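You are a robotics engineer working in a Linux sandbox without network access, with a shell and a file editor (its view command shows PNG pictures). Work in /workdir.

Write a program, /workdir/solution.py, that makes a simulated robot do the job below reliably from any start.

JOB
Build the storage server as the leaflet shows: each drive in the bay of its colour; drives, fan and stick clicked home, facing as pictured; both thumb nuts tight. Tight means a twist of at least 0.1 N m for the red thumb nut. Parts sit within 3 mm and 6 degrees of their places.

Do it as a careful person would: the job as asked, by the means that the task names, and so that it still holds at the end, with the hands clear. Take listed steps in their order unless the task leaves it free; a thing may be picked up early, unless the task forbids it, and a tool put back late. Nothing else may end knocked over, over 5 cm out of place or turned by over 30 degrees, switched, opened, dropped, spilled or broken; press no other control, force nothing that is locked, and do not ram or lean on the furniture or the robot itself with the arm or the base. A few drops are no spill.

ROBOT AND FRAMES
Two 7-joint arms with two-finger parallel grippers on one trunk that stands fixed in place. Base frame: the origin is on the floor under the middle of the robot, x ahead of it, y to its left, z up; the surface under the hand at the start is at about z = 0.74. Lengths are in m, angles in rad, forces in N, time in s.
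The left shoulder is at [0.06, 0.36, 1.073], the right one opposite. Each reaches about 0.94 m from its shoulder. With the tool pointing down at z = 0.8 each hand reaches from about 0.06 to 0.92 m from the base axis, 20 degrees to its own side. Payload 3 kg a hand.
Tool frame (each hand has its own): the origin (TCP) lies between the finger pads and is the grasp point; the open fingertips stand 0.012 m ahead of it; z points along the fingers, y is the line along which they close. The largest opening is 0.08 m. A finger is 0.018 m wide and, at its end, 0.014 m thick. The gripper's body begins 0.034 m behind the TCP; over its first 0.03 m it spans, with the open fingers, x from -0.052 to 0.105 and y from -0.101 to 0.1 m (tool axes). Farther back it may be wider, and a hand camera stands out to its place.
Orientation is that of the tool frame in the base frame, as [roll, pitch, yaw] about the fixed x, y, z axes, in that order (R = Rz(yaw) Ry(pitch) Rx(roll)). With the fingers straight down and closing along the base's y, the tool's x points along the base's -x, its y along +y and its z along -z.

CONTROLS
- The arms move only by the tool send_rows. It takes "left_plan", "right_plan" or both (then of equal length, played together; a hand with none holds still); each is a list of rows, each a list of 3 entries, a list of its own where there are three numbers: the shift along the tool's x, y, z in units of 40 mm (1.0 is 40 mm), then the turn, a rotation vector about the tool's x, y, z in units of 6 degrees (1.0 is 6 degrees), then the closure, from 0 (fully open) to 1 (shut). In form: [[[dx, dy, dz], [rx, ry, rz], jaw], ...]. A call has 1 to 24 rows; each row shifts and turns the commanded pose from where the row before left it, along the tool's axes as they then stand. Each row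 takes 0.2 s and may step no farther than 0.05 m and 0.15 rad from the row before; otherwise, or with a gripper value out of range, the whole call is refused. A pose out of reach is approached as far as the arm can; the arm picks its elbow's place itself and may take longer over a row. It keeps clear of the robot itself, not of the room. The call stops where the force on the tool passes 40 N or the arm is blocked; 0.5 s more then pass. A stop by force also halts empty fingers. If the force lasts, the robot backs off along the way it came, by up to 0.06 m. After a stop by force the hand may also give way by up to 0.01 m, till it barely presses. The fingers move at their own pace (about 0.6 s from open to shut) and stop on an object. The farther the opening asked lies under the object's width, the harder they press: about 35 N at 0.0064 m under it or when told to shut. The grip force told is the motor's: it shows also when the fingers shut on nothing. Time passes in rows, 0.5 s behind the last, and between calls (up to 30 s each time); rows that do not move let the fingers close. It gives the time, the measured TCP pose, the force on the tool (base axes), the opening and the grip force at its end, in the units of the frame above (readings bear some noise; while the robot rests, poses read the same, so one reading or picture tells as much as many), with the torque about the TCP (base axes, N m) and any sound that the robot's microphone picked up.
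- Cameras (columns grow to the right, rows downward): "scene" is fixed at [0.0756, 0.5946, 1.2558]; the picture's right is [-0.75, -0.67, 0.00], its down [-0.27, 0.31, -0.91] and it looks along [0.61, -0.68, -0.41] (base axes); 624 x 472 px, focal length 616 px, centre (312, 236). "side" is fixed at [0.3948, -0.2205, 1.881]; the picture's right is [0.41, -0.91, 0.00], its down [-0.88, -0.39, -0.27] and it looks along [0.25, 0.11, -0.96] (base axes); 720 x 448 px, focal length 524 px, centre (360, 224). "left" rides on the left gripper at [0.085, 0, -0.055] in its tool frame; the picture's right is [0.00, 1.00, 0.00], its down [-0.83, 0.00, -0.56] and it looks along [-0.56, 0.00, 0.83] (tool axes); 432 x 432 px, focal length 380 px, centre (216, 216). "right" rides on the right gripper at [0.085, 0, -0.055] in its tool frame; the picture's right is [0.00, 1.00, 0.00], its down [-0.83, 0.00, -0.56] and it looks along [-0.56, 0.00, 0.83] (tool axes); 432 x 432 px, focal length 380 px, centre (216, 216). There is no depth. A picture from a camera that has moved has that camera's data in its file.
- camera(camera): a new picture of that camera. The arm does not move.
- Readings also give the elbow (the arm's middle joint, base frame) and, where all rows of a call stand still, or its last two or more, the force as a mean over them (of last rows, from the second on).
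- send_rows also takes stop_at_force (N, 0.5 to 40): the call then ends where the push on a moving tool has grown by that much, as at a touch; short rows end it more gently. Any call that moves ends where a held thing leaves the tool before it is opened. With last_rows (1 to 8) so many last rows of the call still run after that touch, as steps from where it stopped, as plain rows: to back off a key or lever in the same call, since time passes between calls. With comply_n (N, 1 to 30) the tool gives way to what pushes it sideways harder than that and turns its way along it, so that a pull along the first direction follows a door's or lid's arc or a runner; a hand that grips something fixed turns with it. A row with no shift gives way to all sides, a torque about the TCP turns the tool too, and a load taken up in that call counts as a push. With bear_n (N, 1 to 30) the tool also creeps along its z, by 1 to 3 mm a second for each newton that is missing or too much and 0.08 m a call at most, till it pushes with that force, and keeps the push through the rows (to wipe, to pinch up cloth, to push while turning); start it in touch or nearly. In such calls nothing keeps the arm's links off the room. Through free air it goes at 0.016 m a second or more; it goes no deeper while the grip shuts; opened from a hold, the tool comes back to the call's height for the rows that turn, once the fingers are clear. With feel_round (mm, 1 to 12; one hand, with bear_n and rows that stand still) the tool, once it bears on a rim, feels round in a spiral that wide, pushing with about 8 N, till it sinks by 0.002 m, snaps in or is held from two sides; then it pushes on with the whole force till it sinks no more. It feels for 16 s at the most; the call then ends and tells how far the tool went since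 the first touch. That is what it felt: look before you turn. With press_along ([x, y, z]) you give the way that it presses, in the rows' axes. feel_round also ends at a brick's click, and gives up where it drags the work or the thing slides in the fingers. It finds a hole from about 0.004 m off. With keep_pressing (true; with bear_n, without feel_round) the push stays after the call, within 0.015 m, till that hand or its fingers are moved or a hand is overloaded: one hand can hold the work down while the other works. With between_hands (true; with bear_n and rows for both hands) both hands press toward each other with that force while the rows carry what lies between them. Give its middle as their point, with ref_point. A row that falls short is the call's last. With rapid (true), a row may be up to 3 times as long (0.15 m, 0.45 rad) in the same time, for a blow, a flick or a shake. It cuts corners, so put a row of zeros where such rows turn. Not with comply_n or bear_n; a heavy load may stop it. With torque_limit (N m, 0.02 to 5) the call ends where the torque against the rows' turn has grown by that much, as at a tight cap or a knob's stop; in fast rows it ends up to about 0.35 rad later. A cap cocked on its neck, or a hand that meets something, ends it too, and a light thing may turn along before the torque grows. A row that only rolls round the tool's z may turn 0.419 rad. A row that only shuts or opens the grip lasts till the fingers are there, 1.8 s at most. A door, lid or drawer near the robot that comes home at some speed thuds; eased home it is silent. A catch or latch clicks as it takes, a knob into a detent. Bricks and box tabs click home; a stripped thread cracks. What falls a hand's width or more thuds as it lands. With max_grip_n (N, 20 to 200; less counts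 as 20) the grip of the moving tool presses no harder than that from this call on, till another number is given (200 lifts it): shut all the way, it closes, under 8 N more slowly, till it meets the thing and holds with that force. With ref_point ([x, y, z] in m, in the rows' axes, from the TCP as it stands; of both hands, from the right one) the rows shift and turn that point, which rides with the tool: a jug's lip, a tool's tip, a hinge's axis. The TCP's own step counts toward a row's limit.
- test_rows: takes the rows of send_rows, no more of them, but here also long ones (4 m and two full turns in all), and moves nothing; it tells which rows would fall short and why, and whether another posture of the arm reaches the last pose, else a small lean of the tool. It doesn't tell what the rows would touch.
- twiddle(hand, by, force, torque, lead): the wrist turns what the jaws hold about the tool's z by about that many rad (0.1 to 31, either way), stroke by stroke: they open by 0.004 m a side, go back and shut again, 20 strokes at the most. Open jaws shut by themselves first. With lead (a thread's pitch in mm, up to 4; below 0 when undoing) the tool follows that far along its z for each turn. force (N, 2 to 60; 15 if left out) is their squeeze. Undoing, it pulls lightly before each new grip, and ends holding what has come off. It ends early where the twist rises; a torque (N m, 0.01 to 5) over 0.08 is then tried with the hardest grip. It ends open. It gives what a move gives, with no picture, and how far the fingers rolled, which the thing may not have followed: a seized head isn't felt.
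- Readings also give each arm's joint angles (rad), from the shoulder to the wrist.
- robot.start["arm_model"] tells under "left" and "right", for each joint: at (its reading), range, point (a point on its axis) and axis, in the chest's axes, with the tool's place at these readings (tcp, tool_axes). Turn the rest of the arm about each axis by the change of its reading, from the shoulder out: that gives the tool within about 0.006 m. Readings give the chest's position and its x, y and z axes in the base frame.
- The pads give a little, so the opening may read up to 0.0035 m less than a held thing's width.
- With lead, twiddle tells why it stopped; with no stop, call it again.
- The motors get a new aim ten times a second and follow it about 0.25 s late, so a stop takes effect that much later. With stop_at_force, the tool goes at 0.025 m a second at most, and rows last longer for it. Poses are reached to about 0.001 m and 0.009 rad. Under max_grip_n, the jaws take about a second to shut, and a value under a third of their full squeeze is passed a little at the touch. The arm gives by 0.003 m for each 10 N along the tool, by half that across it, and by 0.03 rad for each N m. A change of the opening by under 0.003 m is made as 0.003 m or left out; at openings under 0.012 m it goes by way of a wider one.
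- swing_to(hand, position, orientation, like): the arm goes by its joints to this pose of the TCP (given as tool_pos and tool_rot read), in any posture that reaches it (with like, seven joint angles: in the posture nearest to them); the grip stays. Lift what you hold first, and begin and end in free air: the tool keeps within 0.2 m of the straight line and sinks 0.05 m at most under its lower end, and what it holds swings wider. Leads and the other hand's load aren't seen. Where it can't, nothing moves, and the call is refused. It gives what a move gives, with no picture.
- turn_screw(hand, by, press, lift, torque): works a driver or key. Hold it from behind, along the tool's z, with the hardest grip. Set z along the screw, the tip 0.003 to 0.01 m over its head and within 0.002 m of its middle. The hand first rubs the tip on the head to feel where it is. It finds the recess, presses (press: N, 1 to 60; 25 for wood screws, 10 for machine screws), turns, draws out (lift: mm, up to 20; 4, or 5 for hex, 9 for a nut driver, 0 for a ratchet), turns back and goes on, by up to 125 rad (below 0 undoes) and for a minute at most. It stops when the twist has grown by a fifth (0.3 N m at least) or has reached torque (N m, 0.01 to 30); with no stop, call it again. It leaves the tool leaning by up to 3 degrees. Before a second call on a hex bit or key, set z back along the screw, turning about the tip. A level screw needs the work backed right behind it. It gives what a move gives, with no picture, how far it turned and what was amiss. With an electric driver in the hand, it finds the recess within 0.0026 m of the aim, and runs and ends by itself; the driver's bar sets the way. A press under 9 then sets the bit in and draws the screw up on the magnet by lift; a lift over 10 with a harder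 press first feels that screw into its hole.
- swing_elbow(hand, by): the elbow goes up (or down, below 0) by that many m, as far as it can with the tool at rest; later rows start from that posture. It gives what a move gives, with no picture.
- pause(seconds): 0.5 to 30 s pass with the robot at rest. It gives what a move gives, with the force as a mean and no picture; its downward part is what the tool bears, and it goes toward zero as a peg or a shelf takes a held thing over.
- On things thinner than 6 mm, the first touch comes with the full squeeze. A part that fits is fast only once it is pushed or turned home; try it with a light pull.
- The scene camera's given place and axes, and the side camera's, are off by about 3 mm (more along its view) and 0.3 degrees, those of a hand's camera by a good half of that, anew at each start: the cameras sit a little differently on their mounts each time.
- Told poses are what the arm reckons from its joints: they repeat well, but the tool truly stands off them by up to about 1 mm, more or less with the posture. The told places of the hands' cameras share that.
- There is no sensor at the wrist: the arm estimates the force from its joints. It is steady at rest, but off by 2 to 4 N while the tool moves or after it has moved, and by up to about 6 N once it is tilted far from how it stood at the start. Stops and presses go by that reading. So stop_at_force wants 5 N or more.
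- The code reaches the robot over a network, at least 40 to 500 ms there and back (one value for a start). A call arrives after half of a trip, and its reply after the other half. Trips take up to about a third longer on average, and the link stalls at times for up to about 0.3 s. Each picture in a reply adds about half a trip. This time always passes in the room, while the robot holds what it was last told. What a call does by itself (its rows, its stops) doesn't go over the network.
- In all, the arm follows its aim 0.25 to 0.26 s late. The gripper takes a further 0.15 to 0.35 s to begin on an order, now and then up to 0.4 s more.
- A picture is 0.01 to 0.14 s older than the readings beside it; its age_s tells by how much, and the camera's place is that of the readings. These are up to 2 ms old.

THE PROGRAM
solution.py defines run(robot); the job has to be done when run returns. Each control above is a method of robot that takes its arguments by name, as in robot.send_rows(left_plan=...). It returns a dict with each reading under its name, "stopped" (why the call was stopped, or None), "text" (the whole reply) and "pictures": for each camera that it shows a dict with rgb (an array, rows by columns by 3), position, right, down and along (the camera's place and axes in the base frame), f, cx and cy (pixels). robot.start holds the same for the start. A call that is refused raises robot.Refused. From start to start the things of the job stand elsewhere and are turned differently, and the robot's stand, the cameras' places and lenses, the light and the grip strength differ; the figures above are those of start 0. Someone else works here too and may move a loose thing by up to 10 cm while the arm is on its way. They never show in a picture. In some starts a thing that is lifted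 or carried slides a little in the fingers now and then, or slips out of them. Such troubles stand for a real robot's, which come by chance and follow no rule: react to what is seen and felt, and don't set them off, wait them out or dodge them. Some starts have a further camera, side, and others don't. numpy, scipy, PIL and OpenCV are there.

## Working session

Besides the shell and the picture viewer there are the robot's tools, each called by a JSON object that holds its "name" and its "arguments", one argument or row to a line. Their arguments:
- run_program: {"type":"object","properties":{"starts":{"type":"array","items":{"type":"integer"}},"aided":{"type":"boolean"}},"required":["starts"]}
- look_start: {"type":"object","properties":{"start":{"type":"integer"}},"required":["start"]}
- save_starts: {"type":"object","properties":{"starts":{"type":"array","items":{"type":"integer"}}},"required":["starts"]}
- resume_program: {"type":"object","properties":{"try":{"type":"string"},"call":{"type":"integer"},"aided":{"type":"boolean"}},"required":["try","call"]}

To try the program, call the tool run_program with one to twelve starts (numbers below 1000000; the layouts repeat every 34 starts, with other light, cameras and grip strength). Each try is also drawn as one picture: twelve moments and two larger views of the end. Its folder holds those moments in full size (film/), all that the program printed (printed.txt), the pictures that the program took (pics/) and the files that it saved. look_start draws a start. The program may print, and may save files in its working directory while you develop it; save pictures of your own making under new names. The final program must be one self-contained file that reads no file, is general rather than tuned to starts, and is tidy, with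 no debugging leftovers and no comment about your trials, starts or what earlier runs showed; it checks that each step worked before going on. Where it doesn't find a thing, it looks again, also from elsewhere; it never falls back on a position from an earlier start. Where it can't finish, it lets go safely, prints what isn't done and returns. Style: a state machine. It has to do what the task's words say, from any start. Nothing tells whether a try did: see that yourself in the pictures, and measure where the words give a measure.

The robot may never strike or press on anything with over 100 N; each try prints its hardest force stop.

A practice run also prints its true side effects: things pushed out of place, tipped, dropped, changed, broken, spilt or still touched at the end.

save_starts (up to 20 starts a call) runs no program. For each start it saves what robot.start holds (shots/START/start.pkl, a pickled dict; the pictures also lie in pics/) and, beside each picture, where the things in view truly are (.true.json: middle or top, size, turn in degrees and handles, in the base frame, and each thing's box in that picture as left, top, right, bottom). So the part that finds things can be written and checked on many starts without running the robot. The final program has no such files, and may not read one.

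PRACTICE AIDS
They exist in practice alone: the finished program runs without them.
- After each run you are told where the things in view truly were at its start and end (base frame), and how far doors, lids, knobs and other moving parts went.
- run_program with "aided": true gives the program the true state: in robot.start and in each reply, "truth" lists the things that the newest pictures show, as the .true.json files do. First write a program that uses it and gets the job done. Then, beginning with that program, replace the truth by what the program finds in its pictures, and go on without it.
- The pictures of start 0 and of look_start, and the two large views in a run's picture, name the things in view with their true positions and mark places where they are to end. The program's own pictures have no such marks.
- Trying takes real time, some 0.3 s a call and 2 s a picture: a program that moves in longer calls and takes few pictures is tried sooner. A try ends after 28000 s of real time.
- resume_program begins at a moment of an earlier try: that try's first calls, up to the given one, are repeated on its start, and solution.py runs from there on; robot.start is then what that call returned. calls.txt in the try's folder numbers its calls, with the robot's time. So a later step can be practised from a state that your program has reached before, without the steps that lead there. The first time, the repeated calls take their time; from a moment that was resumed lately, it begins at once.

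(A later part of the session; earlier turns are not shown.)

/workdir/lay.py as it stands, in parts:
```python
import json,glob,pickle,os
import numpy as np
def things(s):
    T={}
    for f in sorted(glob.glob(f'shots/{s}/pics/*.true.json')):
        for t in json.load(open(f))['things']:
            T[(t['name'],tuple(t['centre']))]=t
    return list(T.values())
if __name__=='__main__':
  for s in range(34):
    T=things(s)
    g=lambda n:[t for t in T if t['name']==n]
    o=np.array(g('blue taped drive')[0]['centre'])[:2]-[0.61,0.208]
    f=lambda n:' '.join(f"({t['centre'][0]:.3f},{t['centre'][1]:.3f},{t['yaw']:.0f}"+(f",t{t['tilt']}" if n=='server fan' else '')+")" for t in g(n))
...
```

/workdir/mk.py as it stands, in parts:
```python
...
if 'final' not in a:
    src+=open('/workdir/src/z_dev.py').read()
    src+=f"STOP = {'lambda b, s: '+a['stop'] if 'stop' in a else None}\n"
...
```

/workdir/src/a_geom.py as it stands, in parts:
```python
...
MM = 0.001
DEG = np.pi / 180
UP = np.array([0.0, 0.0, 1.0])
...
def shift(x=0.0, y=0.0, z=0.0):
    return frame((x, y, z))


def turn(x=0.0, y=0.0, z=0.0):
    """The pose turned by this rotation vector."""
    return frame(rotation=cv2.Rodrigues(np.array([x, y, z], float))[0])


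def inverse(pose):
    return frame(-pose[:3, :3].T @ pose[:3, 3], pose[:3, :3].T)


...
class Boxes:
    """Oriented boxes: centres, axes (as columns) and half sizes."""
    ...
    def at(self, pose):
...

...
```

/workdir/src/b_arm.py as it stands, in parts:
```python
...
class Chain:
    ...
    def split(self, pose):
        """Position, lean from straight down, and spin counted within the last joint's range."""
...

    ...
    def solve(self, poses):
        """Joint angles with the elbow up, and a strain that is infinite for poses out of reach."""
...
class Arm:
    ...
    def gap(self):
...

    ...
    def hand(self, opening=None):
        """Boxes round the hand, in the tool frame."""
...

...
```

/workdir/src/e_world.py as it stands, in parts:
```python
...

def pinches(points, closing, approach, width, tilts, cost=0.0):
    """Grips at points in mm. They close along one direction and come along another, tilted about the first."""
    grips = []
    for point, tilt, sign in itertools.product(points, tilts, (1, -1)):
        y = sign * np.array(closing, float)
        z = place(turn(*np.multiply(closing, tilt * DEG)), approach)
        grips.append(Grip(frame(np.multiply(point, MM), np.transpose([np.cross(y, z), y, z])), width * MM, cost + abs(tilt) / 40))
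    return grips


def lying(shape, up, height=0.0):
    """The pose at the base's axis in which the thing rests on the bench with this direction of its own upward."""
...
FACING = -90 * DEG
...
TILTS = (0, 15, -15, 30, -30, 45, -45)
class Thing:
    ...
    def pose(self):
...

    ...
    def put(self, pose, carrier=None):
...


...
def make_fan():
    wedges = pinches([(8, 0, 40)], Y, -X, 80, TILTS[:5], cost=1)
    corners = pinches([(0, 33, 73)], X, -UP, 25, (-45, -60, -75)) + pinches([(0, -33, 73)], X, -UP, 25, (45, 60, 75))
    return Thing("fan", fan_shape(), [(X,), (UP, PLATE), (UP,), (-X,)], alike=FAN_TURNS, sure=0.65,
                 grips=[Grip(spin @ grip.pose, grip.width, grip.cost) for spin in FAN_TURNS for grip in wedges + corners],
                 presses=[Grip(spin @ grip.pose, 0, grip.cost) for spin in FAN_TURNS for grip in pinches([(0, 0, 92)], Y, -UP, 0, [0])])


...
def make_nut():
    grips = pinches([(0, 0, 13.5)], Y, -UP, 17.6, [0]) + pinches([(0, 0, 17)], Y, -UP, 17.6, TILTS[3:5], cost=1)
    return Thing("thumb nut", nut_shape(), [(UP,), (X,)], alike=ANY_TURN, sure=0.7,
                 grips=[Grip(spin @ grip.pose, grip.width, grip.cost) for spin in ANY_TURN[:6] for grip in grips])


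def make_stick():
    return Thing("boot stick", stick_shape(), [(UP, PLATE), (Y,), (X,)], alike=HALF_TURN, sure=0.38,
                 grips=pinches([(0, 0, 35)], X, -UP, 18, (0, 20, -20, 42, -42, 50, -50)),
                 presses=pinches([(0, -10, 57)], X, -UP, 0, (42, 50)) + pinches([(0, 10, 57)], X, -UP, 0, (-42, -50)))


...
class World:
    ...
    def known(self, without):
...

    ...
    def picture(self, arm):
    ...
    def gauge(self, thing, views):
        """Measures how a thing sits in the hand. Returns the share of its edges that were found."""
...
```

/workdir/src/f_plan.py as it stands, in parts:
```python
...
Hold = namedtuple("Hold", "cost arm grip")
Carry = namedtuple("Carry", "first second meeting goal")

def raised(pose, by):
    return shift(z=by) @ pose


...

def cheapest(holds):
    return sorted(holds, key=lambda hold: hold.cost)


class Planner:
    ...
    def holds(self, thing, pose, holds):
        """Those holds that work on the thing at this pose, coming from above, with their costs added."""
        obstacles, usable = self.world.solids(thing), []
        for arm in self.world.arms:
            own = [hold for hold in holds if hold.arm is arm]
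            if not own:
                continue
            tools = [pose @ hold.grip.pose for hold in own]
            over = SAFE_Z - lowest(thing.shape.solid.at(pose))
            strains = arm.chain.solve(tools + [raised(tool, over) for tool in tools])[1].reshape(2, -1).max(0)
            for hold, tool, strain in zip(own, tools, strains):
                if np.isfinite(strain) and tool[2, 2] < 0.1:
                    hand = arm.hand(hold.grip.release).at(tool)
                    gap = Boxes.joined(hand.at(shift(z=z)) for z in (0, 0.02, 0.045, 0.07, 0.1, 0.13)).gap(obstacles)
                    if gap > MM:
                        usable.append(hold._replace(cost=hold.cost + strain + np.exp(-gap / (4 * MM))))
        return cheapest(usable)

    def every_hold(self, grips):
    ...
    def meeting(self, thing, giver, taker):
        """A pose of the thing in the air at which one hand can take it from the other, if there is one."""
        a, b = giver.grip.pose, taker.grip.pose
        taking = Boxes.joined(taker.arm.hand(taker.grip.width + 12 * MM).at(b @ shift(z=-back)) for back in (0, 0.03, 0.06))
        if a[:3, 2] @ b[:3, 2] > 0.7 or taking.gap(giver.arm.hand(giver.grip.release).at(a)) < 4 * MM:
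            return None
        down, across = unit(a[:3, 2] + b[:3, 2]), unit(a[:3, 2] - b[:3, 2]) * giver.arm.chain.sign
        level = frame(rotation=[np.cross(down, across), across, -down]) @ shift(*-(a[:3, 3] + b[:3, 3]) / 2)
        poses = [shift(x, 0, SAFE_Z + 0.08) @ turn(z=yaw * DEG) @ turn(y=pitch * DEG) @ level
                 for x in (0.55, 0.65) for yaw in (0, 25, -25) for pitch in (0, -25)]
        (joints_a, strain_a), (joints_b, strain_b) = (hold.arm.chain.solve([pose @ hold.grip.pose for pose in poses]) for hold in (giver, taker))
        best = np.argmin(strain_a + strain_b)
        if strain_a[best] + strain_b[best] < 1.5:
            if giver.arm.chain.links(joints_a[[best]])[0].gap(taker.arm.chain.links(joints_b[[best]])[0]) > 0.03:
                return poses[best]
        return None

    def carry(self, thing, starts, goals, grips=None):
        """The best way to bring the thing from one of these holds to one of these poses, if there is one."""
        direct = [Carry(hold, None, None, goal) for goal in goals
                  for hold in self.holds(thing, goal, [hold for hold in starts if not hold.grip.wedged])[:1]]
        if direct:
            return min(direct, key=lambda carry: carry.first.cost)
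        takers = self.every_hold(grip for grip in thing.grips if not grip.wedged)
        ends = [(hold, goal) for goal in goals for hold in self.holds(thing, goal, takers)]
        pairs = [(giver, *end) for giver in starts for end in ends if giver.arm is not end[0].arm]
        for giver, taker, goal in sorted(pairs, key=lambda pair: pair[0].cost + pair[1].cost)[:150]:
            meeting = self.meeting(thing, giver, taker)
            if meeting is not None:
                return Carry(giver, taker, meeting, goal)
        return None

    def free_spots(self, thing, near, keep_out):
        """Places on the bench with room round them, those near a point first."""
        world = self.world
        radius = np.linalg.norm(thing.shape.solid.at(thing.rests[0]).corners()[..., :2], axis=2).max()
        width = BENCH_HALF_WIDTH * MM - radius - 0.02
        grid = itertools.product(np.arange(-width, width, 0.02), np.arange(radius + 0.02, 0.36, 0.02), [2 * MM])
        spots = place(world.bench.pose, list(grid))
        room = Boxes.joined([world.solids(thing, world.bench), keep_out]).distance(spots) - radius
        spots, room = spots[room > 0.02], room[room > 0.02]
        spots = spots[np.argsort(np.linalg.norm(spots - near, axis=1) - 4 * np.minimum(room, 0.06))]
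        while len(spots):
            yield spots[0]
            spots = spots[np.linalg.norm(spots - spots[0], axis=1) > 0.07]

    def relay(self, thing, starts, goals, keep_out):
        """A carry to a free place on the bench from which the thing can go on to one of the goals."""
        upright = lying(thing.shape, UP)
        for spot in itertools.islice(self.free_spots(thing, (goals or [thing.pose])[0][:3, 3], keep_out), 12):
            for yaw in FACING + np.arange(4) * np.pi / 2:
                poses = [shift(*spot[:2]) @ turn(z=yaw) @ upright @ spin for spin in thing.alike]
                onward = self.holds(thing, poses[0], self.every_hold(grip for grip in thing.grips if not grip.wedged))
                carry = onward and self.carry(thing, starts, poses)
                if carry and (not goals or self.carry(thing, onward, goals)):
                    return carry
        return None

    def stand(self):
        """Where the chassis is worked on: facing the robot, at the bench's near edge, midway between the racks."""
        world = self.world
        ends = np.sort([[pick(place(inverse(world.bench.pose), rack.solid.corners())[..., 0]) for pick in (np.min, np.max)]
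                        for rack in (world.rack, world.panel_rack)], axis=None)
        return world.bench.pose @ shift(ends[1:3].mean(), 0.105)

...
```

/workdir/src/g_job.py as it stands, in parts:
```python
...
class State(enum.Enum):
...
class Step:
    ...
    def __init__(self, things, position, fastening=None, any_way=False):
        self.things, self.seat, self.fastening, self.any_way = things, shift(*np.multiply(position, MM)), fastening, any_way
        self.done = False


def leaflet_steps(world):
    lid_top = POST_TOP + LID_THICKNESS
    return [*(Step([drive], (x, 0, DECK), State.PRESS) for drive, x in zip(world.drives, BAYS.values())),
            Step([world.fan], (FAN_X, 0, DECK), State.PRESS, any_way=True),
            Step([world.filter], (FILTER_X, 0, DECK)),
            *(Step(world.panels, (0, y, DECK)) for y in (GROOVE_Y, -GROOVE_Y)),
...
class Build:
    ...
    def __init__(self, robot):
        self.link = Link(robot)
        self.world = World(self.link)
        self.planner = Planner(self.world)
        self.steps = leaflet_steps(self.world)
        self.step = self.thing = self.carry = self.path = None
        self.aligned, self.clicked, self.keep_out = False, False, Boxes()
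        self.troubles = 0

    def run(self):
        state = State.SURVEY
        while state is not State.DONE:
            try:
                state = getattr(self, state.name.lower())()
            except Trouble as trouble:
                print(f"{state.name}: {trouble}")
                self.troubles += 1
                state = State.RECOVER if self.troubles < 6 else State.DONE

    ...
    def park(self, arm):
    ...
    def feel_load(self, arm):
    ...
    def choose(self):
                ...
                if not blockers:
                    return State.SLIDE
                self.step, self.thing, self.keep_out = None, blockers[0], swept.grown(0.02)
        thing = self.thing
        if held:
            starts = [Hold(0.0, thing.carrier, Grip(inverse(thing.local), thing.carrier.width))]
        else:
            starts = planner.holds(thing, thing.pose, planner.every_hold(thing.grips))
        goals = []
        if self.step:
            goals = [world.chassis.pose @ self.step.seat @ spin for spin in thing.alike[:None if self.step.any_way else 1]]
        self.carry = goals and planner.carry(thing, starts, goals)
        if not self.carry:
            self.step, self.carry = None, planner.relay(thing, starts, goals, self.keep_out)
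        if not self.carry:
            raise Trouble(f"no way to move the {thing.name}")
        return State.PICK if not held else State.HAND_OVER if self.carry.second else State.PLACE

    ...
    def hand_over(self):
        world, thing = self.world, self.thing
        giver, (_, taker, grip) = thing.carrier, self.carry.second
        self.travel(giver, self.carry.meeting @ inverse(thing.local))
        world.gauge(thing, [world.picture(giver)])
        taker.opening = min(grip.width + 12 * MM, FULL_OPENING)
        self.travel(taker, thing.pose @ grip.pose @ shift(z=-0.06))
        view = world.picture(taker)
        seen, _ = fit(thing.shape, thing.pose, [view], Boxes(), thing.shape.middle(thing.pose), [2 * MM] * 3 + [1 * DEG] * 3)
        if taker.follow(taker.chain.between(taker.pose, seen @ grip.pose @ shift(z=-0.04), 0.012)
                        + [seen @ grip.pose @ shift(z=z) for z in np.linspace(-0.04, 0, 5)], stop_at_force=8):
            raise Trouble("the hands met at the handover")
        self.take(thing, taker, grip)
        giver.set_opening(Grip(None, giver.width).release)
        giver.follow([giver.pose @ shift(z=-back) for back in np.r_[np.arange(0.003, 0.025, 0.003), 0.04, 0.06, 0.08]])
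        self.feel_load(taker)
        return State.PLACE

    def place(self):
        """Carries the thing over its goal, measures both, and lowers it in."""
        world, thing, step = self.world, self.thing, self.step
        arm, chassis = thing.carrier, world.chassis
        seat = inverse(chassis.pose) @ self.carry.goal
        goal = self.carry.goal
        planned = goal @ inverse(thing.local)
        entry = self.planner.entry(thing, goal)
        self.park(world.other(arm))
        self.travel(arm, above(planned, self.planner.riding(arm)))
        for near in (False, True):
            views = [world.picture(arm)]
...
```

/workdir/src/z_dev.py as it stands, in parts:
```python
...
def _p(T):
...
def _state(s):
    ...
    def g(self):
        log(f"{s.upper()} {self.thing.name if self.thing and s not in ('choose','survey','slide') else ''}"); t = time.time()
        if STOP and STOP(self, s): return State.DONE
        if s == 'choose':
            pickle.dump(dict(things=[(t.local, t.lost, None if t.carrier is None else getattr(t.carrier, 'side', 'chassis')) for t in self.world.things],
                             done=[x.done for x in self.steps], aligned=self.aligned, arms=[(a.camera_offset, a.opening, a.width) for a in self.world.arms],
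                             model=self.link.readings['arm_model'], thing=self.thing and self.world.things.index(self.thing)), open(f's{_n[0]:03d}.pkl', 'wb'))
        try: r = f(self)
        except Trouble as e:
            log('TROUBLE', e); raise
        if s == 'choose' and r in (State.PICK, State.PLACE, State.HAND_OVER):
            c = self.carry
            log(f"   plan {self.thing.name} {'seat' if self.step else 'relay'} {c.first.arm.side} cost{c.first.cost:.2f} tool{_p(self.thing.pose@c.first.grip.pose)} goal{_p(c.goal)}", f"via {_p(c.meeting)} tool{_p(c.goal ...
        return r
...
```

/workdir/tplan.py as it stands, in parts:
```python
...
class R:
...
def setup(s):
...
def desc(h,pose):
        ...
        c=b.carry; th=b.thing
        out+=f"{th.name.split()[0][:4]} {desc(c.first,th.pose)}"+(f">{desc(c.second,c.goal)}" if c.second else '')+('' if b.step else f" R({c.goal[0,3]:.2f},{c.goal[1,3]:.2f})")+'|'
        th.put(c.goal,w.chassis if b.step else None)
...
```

```bash
cd /workdir && python - <<'EOF'
s=open('src/e_world.py').read()
s=s.replace('''    corners = pinches([(0, 33, 73)], X, -UP, 25, (-45, -60, -75)) + pinches([(0, -33, 73)], X, -UP, 25, (45, 60, 75))
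''','''    middles = pinches([(0, 0, 68)], X, -UP, 25, TILTS[:3])
    corners = [grip for sign in (1, -1) for y, tilt in ((39.5, 45), (36.5, 60))
               for grip in pinches([(0, sign * y, 70)], X, -UP, 25, [-sign * tilt])]
''').replace('wedges + corners','wedges + middles + corners')
s=s.replace('(0, 20, -20, 42, -42, 50, -50)','(0, 15, -15, 33, -33, 45, -45)')
s=s.replace('pinches([(0, -10, 57)], X, -UP, 0, (42, 50)) + pinches([(0, 10, 57)], X, -UP, 0, (-42, -50))','pinches([(0, 1, 57)], X, -UP, 0, [33]) + pinches([(0, -1, 57)], X, -UP, 0, [-33])')
open('src/e_world.py','w').write(s)
s=open('src/f_plan.py').read()
s=s.replace('Carry = namedtuple("Carry", "first second meeting goal")','Carry = namedtuple("Carry", "cost first second meeting goal")')
s=s.replace('''def cheapest(holds):
    return sorted(holds, key=lambda hold: hold.cost)''','''def cheapest(choices):
    return sorted(choices, key=lambda choice: choice.cost)''')
s=s.replace("hold.cost + strain + np.exp(-gap / (4 * MM))","hold.cost + strain + np.exp(-gap / (4 * MM)) + 3 * max(-tool[2, 0], 0)")
s=s.replace("direct = [Carry(hold, None","direct = [Carry(hold.cost, hold, None").replace("return min(direct, key=lambda carry: carry.first.cost)","return cheapest(direct)[0]")
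s=s.replace("return Carry(giver, taker, meeting, goal)","return Carry(giver.cost + taker.cost, giver, taker, meeting, goal)")
s=s.replace('''        a, b = giver.grip.pose, taker.grip.pose
''','''        a, b = giver.grip.pose, taker.grip.pose
        if a[:3, 2] @ b[:3, 2] > 0.7 or giver.grip.wedged and abs((inverse(a) @ b)[1, 3]) > 0.01:
            return None
''').replace("if a[:3, 2] @ b[:3, 2] > 0.7 or taking.gap","if taking.gap").replace("pair[1].cost)[:150]:","pair[1].cost):")
i=s.index('    def relay'); j=s.index('    def stand')
s=s[:i]+'''    def relay(self, thing, starts, goals, keep_out):
        """A carry to a free place on the bench from which the thing can go on, to one of the goals if there are any."""
        upright, carries = lying(thing.shape, UP), []
        takers = self.every_hold(grip for grip in thing.grips if not grip.wedged)
        for spot in itertools.islice(self.free_spots(thing, (goals or [thing.pose])[0][:3, 3], keep_out), 12):
            for yaw in FACING + np.arange(4) * np.pi / 2:
                poses = [shift(*spot[:2]) @ turn(z=yaw) @ upright @ spin for spin in thing.alike[::4]]
                onward = self.holds(thing, poses[0], takers)
                if goals and onward:
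                    onward = [carry for carry in [self.carry(thing, onward, goals)] if carry]
                carry = onward and self.carry(thing, starts, poses)
                if carry:
                    carries.append(carry._replace(cost=carry.cost + onward[0].cost))
            if len(carries) > 5:
                break
        return next(iter(cheapest(carries)), None)

'''+s[j:]
s=s.replace("- 4 * np.minimum(room, 0.06))]","- 4 * np.minimum(room, 0.06) + 2 * np.maximum(spots[:, 0] - 0.7, 0))]")
s=s.replace("def carry(self, thing, starts, goals, grips=None)","def carry(self, thing, starts, goals)")
open('src/f_plan.py','w').write(s)
EOF
export OMP_NUM_THREADS=1 OPENBLAS_NUM_THREADS=1; (python tplan.py $(seq 0 16) > tmp/a.txt 2>&1 &  python tplan.py $(seq 17 33) > tmp/b.txt 2>&1; wait); cat tmp/a.txt tmp/b.txt | sed 's/blue l0|gree l0|yell l0|red l0/D/; s/dust l0|side r0|side r0/M/'
```

```text
0: slide r0 80/80 |blue l30|gree r15|yell l0|red l0| TROUBLE no way to move the fan 2s
1: thum l30 R(0.63,0.32)|slide r0 70/70 |blue l30|gree r15|yell l0|red l0| TROUBLE no way to move the fan 2s
2: fan r0>l15 R(0.87,0.31)|thum l30 R(0.68,0.42)|slide r0 17/17 |D|fan l30v|M|lid r0|thum r30|thum l0|boot l33| 3s
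3: thum l0 R(0.62,0.37)|slide r0 12/12 |D| TROUBLE no way to move the fan 3s
4: thum l0 R(0.64,0.27)|thum l0 R(0.60,0.23)|slide r0 58/58 |blue r0|gree r15|yell r0|red r0| TROUBLE no way to move the fan 4s
5: thum l0 R(0.69,0.32)|slide r0 15/15 |blue l30|gree r15|yell l0|red l0| TROUBLE no way to move the fan 3s
6:  TROUBLE no way to move the thumb nut 1s
7: thum l0 R(0.64,0.37)|thum l0 R(0.60,0.33)|slide r0 68/68 |D| TROUBLE no way to move the fan 5s
8: thum l0 R(0.68,0.47)|thum l30 R(0.64,0.43)|slide l0 16/16 |D| TROUBLE no way to move the fan 7s
9: thum l0 R(0.67,0.37)|slide r0 11/11 |D| TROUBLE no way to move the fan 2s
10: thum l0 R(0.62,0.42)|slide r0 20/20 |D| TROUBLE no way to move the fan 4s
11:  TROUBLE no way to move the thumb nut 3s
12: slide l0 40/40 |D| TROUBLE no way to move the fan 5s
13: thum l0 R(0.74,0.39)|slide r0 21/21 |D| TROUBLE no way to move the fan 5s
14: thum l0 R(0.64,0.42)|slide r0 17/17 |D| TROUBLE no way to move the fan 5s
15:  TROUBLE no way to move the fan 1s
16: slide r0 65/65 |D|fan r30>l45|M|lid r0| TROUBLE no way to move the thumb nut 2s
17: thum l0 R(0.77,0.25)|slide r0 36/36 |blue r0|gree r15|yell l30|red r0| TROUBLE no way to move the fan 3s
18:  TROUBLE no way to move the fan 1s
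19: thum l30 R(0.68,0.37)|thum l0 R(0.62,0.35)|slide r0 19/19 |D| TROUBLE no way to move the fan 5s
20: thum l0 R(0.72,0.32)|slide r0 11/11 |blue r0|gree l0|yell l0|red l0| TROUBLE no way to move the fan 3s
21: thum l0 R(0.69,0.37)|slide r0 15/15 |D| TROUBLE no way to move the fan 3s
22:  TROUBLE no way to move the fan 1s
23: thum l0 R(0.73,0.32)|thum l30v R(0.71,0.28)| TROUBLE the chassis is out of reach 2s
24: slide r0 17/17 |D| TROUBLE no way to move the fan 1s
25:  TROUBLE no way to move the fan 1s
26: slide r0 14/14 |D| TROUBLE no way to move the fan 3s
27: fan r0>l15 R(0.87,0.26)|thum l0 R(0.64,0.37)|slide r0 16/16 |D|fan l15 R(0.87,0.34)|fan l45|M|lid r0|thum r30|thum l0|boot l33| 6s
28:  TROUBLE no way to move the fan 1s
29: thum l0 R(0.64,0.37)|slide r0 38/38 |D| TROUBLE no way to move the fan 4s
30: thum l0 R(0.69,0.32)|thum l0 R(0.65,0.28)| TROUBLE the chassis is out of reach 2s
31: thum l0 R(0.75,0.34)|slide r0 12/12 |blue l30|gree r15|yell l0|red l0| TROUBLE no way to move the fan 2s
32: thum l30 R(0.75,0.32)|slide r0 14/14 |blue l30|gree r15|yell l0|red l0| TROUBLE no way to move the fan 3s
33: thum l30v R(0.66,0.32)|thum l0 R(0.62,0.28)|slide r0 27/27 |blue r0|gree l0|yell l0|red l0| TROUBLE no way to move the fan 5s
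```

```bash
cd /workdir && python - <<'EOF'
s=open('src/e_world.py').read()
s=s.replace('''    grips = pinches([(0, 0, 13.5)], Y, -UP, 17.6, [0]) + pinches([(0, 0, 17)], Y, -UP, 17.6, TILTS[3:5], cost=1)
''','''    grips = [grip for z, tilts in ((13.5, [0]), (15.7, TILTS[1:3]), (16.7, TILTS[3:5])) for grip in pinches([(0, 0, z)], Y, -UP, 17.6, tilts)]
''')
s=s.replace('''def pinches(points, closing, approach, width, tilts, cost=0.0):
    """Grips at points in mm. They close along one direction and come along another, tilted about the first."""
''','''def pinches(points, closing, approach, width, tilts, cost=0.0):
    """Grips at points in mm. They close along one direction and come along another, tilted about the first."""
''')
open('src/e_world.py','w').write(s)
s=open('src/f_plan.py').read()
i=s.index('    def carry('); j=s.index('    def free_spots')
s=s[:i]+'''    def handover(self, thing, givers, takers):
        """The cheapest pair of holds between which the thing can be passed. Takers come with their goals."""
        pairs = [Carry(giver.cost + taker.cost, giver, taker, None, goal)
                 for giver in givers for taker, goal in takers if giver.arm is not taker.arm]
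        for carry in cheapest(pairs):
            meeting = self.meeting(thing, carry.first, carry.second)
            if meeting is not None:
                return carry._replace(meeting=meeting)
        return None

    def carry(self, thing, starts, goals, fits=None):
        """The best way to bring the thing from one of these holds to one of these poses, ending in a grip that fits."""
        def ends(holds):
            holds = [hold for hold in holds if not hold.grip.wedged and (fits is None or fits(hold.grip))]
            return [(hold, goal) for goal in goals for hold in self.holds(thing, goal, holds)]

        direct = cheapest(Carry(hold.cost, hold, None, None, goal) for hold, goal in ends(starts))
        return direct[0] if direct else self.handover(thing, starts, ends(self.every_hold(thing.grips)))

'''+s[j:]
i=s.index('    def relay'); j=s.index('    def stand')
s=s[:i]+'''    def relay(self, thing, starts, goals, fits, keep_out):
        """A carry to a free place on the bench from which the thing can go on, to one of the goals if there are any."""
        upright, carries = lying(thing.shape, UP), []
        takers = self.every_hold(grip for grip in thing.grips if not grip.wedged)
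        if starts and all(hold.grip.wedged for hold in starts):
            return self.handover(thing, starts, [(hold, None) for hold in takers])
        for spot in itertools.islice(self.free_spots(thing, (goals or [thing.pose])[0][:3, 3], keep_out), 14):
            for yaw in FACING + np.arange(4) * np.pi / 2:
                poses = [shift(*spot[:2]) @ turn(z=yaw) @ upright @ spin for spin in thing.alike[::4]]
                onward = self.holds(thing, poses[0], takers)
                if goals and onward:
                    onward = [carry for carry in [self.carry(thing, onward, goals, fits)] if carry]
                carry = onward and self.carry(thing, starts, poses)
                if carry:
                    carries.append(carry._replace(cost=carry.cost + onward[0].cost))
            if len(carries) > 5:
                break
        return next(iter(cheapest(carries)), None)

'''+s[j:]
open('src/f_plan.py','w').write(s)
s=open('src/g_job.py').read()
s=s.replace('''        self.done = False


def leaflet''','''        self.done = False

    def fits(self, grip):
        """A nut is screwed on with the hand along its axis."""
        return self.fastening is not State.SCREW or grip.pose[2, 2] < -np.cos(4 * DEG)


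def leaflet''')
s=s.replace('''        goals = []
        if self.step:
''','''        goals, fits = [], self.step and self.step.fits
        if self.step:
''').replace("planner.carry(thing, starts, goals)","planner.carry(thing, starts, goals, fits)").replace("planner.relay(thing, starts, goals, self.keep_out)","planner.relay(thing, starts, goals, fits, self.keep_out)")
s=s.replace('''        self.feel_load(taker)
        return State.PLACE''','''        self.feel_load(taker)
        world.gauge(thing, [world.picture(taker)])
        self.park(giver)
        return State.CHOOSE''')
# keep the step while a thing is in hand
s=s.replace('''        if not self.carry:
            self.step, self.carry = None, planner.relay(''','''        self.seating = bool(self.carry)
        if not self.seating:
            self.carry = planner.relay(''')
s=s.replace("world, thing, step = self.world, self.thing, self.step\n","world, thing, step = self.world, self.thing, self.seating and self.step\n")
s=s.replace("self.aligned, self.clicked, self.keep_out = False, False, Boxes()","self.aligned = self.seating = self.clicked = False\n        self.keep_out = Boxes()")
open('src/g_job.py','w').write(s)
s=open('tplan.py').read()
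i=s.index("        out+=f\"{th.name"); j=s.index("    except Trouble")
s=s[:i]+'''        if th.carrier is None: out+=f"{th.name.split()[0][:4]} {desc(c.first,th.pose)}"
        if c.second:
            out+=f">{c.second.arm.side[0]}"; th.carrier,th.local=c.second.arm,inverse(c.second.grip.pose); c.second.arm.width=c.second.grip.width; continue
        if th.carrier: out+=f" {desc(c.first,c.goal)}"
        out+=('' if b.seating else f" R({c.goal[0,3]:.2f},{c.goal[1,3]:.2f})")+'|'
        th.put(c.goal,w.chassis if b.seating else None)
        if b.seating: b.step.done=True
'''+s[j:]
open('tplan.py','w').write(s)
s=open('src/z_dev.py').read()
s=s.replace("'seat' if self.step else","'seat' if self.seating else").replace("goal{_p(c.goal)}\", f\"via {_p(c.meeting)} tool{_p(c.goal@c.second.grip.pose)}\"","goal{c.goal is not None and _p(c.goal)}\", f\"via {_p(c.meeting)} tool{_p(c.meeting@c.second.grip.pose)}\"")
open('src/z_dev.py','w').write(s)
EOF
cat > t18.py <<'EOF'
from tplan import *
b=setup(30); w=b.world; th=w.chassis
for g in th.grips[:20]:
    t=th.pose@g.pose
    gaps=[(round(w.arms[0].hand(g.release).at(t).gap(o.solid)*1000,1),o.name) for o in w.known([th])]
    r=w.arms[1].chain.solve([t,raised(t,0.175)])
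    print(g.pose[:3,3]*1000,'z',t[:3,2],'xz %.2f'%t[2,0],min(gaps),r[1],r[0][0])
EOF
export OMP_NUM_THREADS=1 OPENBLAS_NUM_THREADS=1; python t18.py | head -12; python tplan.py 0 3 16 22
```

```text
[48.  0. 58.] z [ 0.  0. -1.] xz 0.00 (np.float64(45.0), 'leaflet') [1.23 1.29] [0.22 1.17 0.   0.92 0.   1.06 1.86]
[16.  0. 58.] z [ 0.  0. -1.] xz 0.00 (np.float64(43.1), 'leaflet') [1.76  inf] [0.25 1.24 0.   0.78 0.   1.12 1.89]
[-16.   0.  58.] z [ 0.  0. -1.] xz 0.00 (np.float64(41.3), 'leaflet') [inf inf] [ 0.29  1.32 -0.    0.63  0.    1.19 -1.21]
[-48.   0.  58.] z [ 0.  0. -1.] xz 0.00 (np.float64(39.4), 'leaflet') [inf inf] [ 0.33  1.34 -0.    0.57  0.    1.23 -1.17]
0: slide r0 80/80 |blue l30|gree r15|yell l0|red l0| TROUBLE no way to move the fan 1s
3: thum l0 R(0.62,0.37)|slide r0 12/12 |blue l0|gree l0|yell l0|red l0| TROUBLE no way to move the fan 2s
16: slide r0 65/65 |blue l0|gree l0|yell l0|red l0|fan r30>l l45|dust l0|side r0|side r0|lid r0| TROUBLE no way to move the thumb nut 3s
22: fan r0>l TROUBLE no way to move the fan 1s
```

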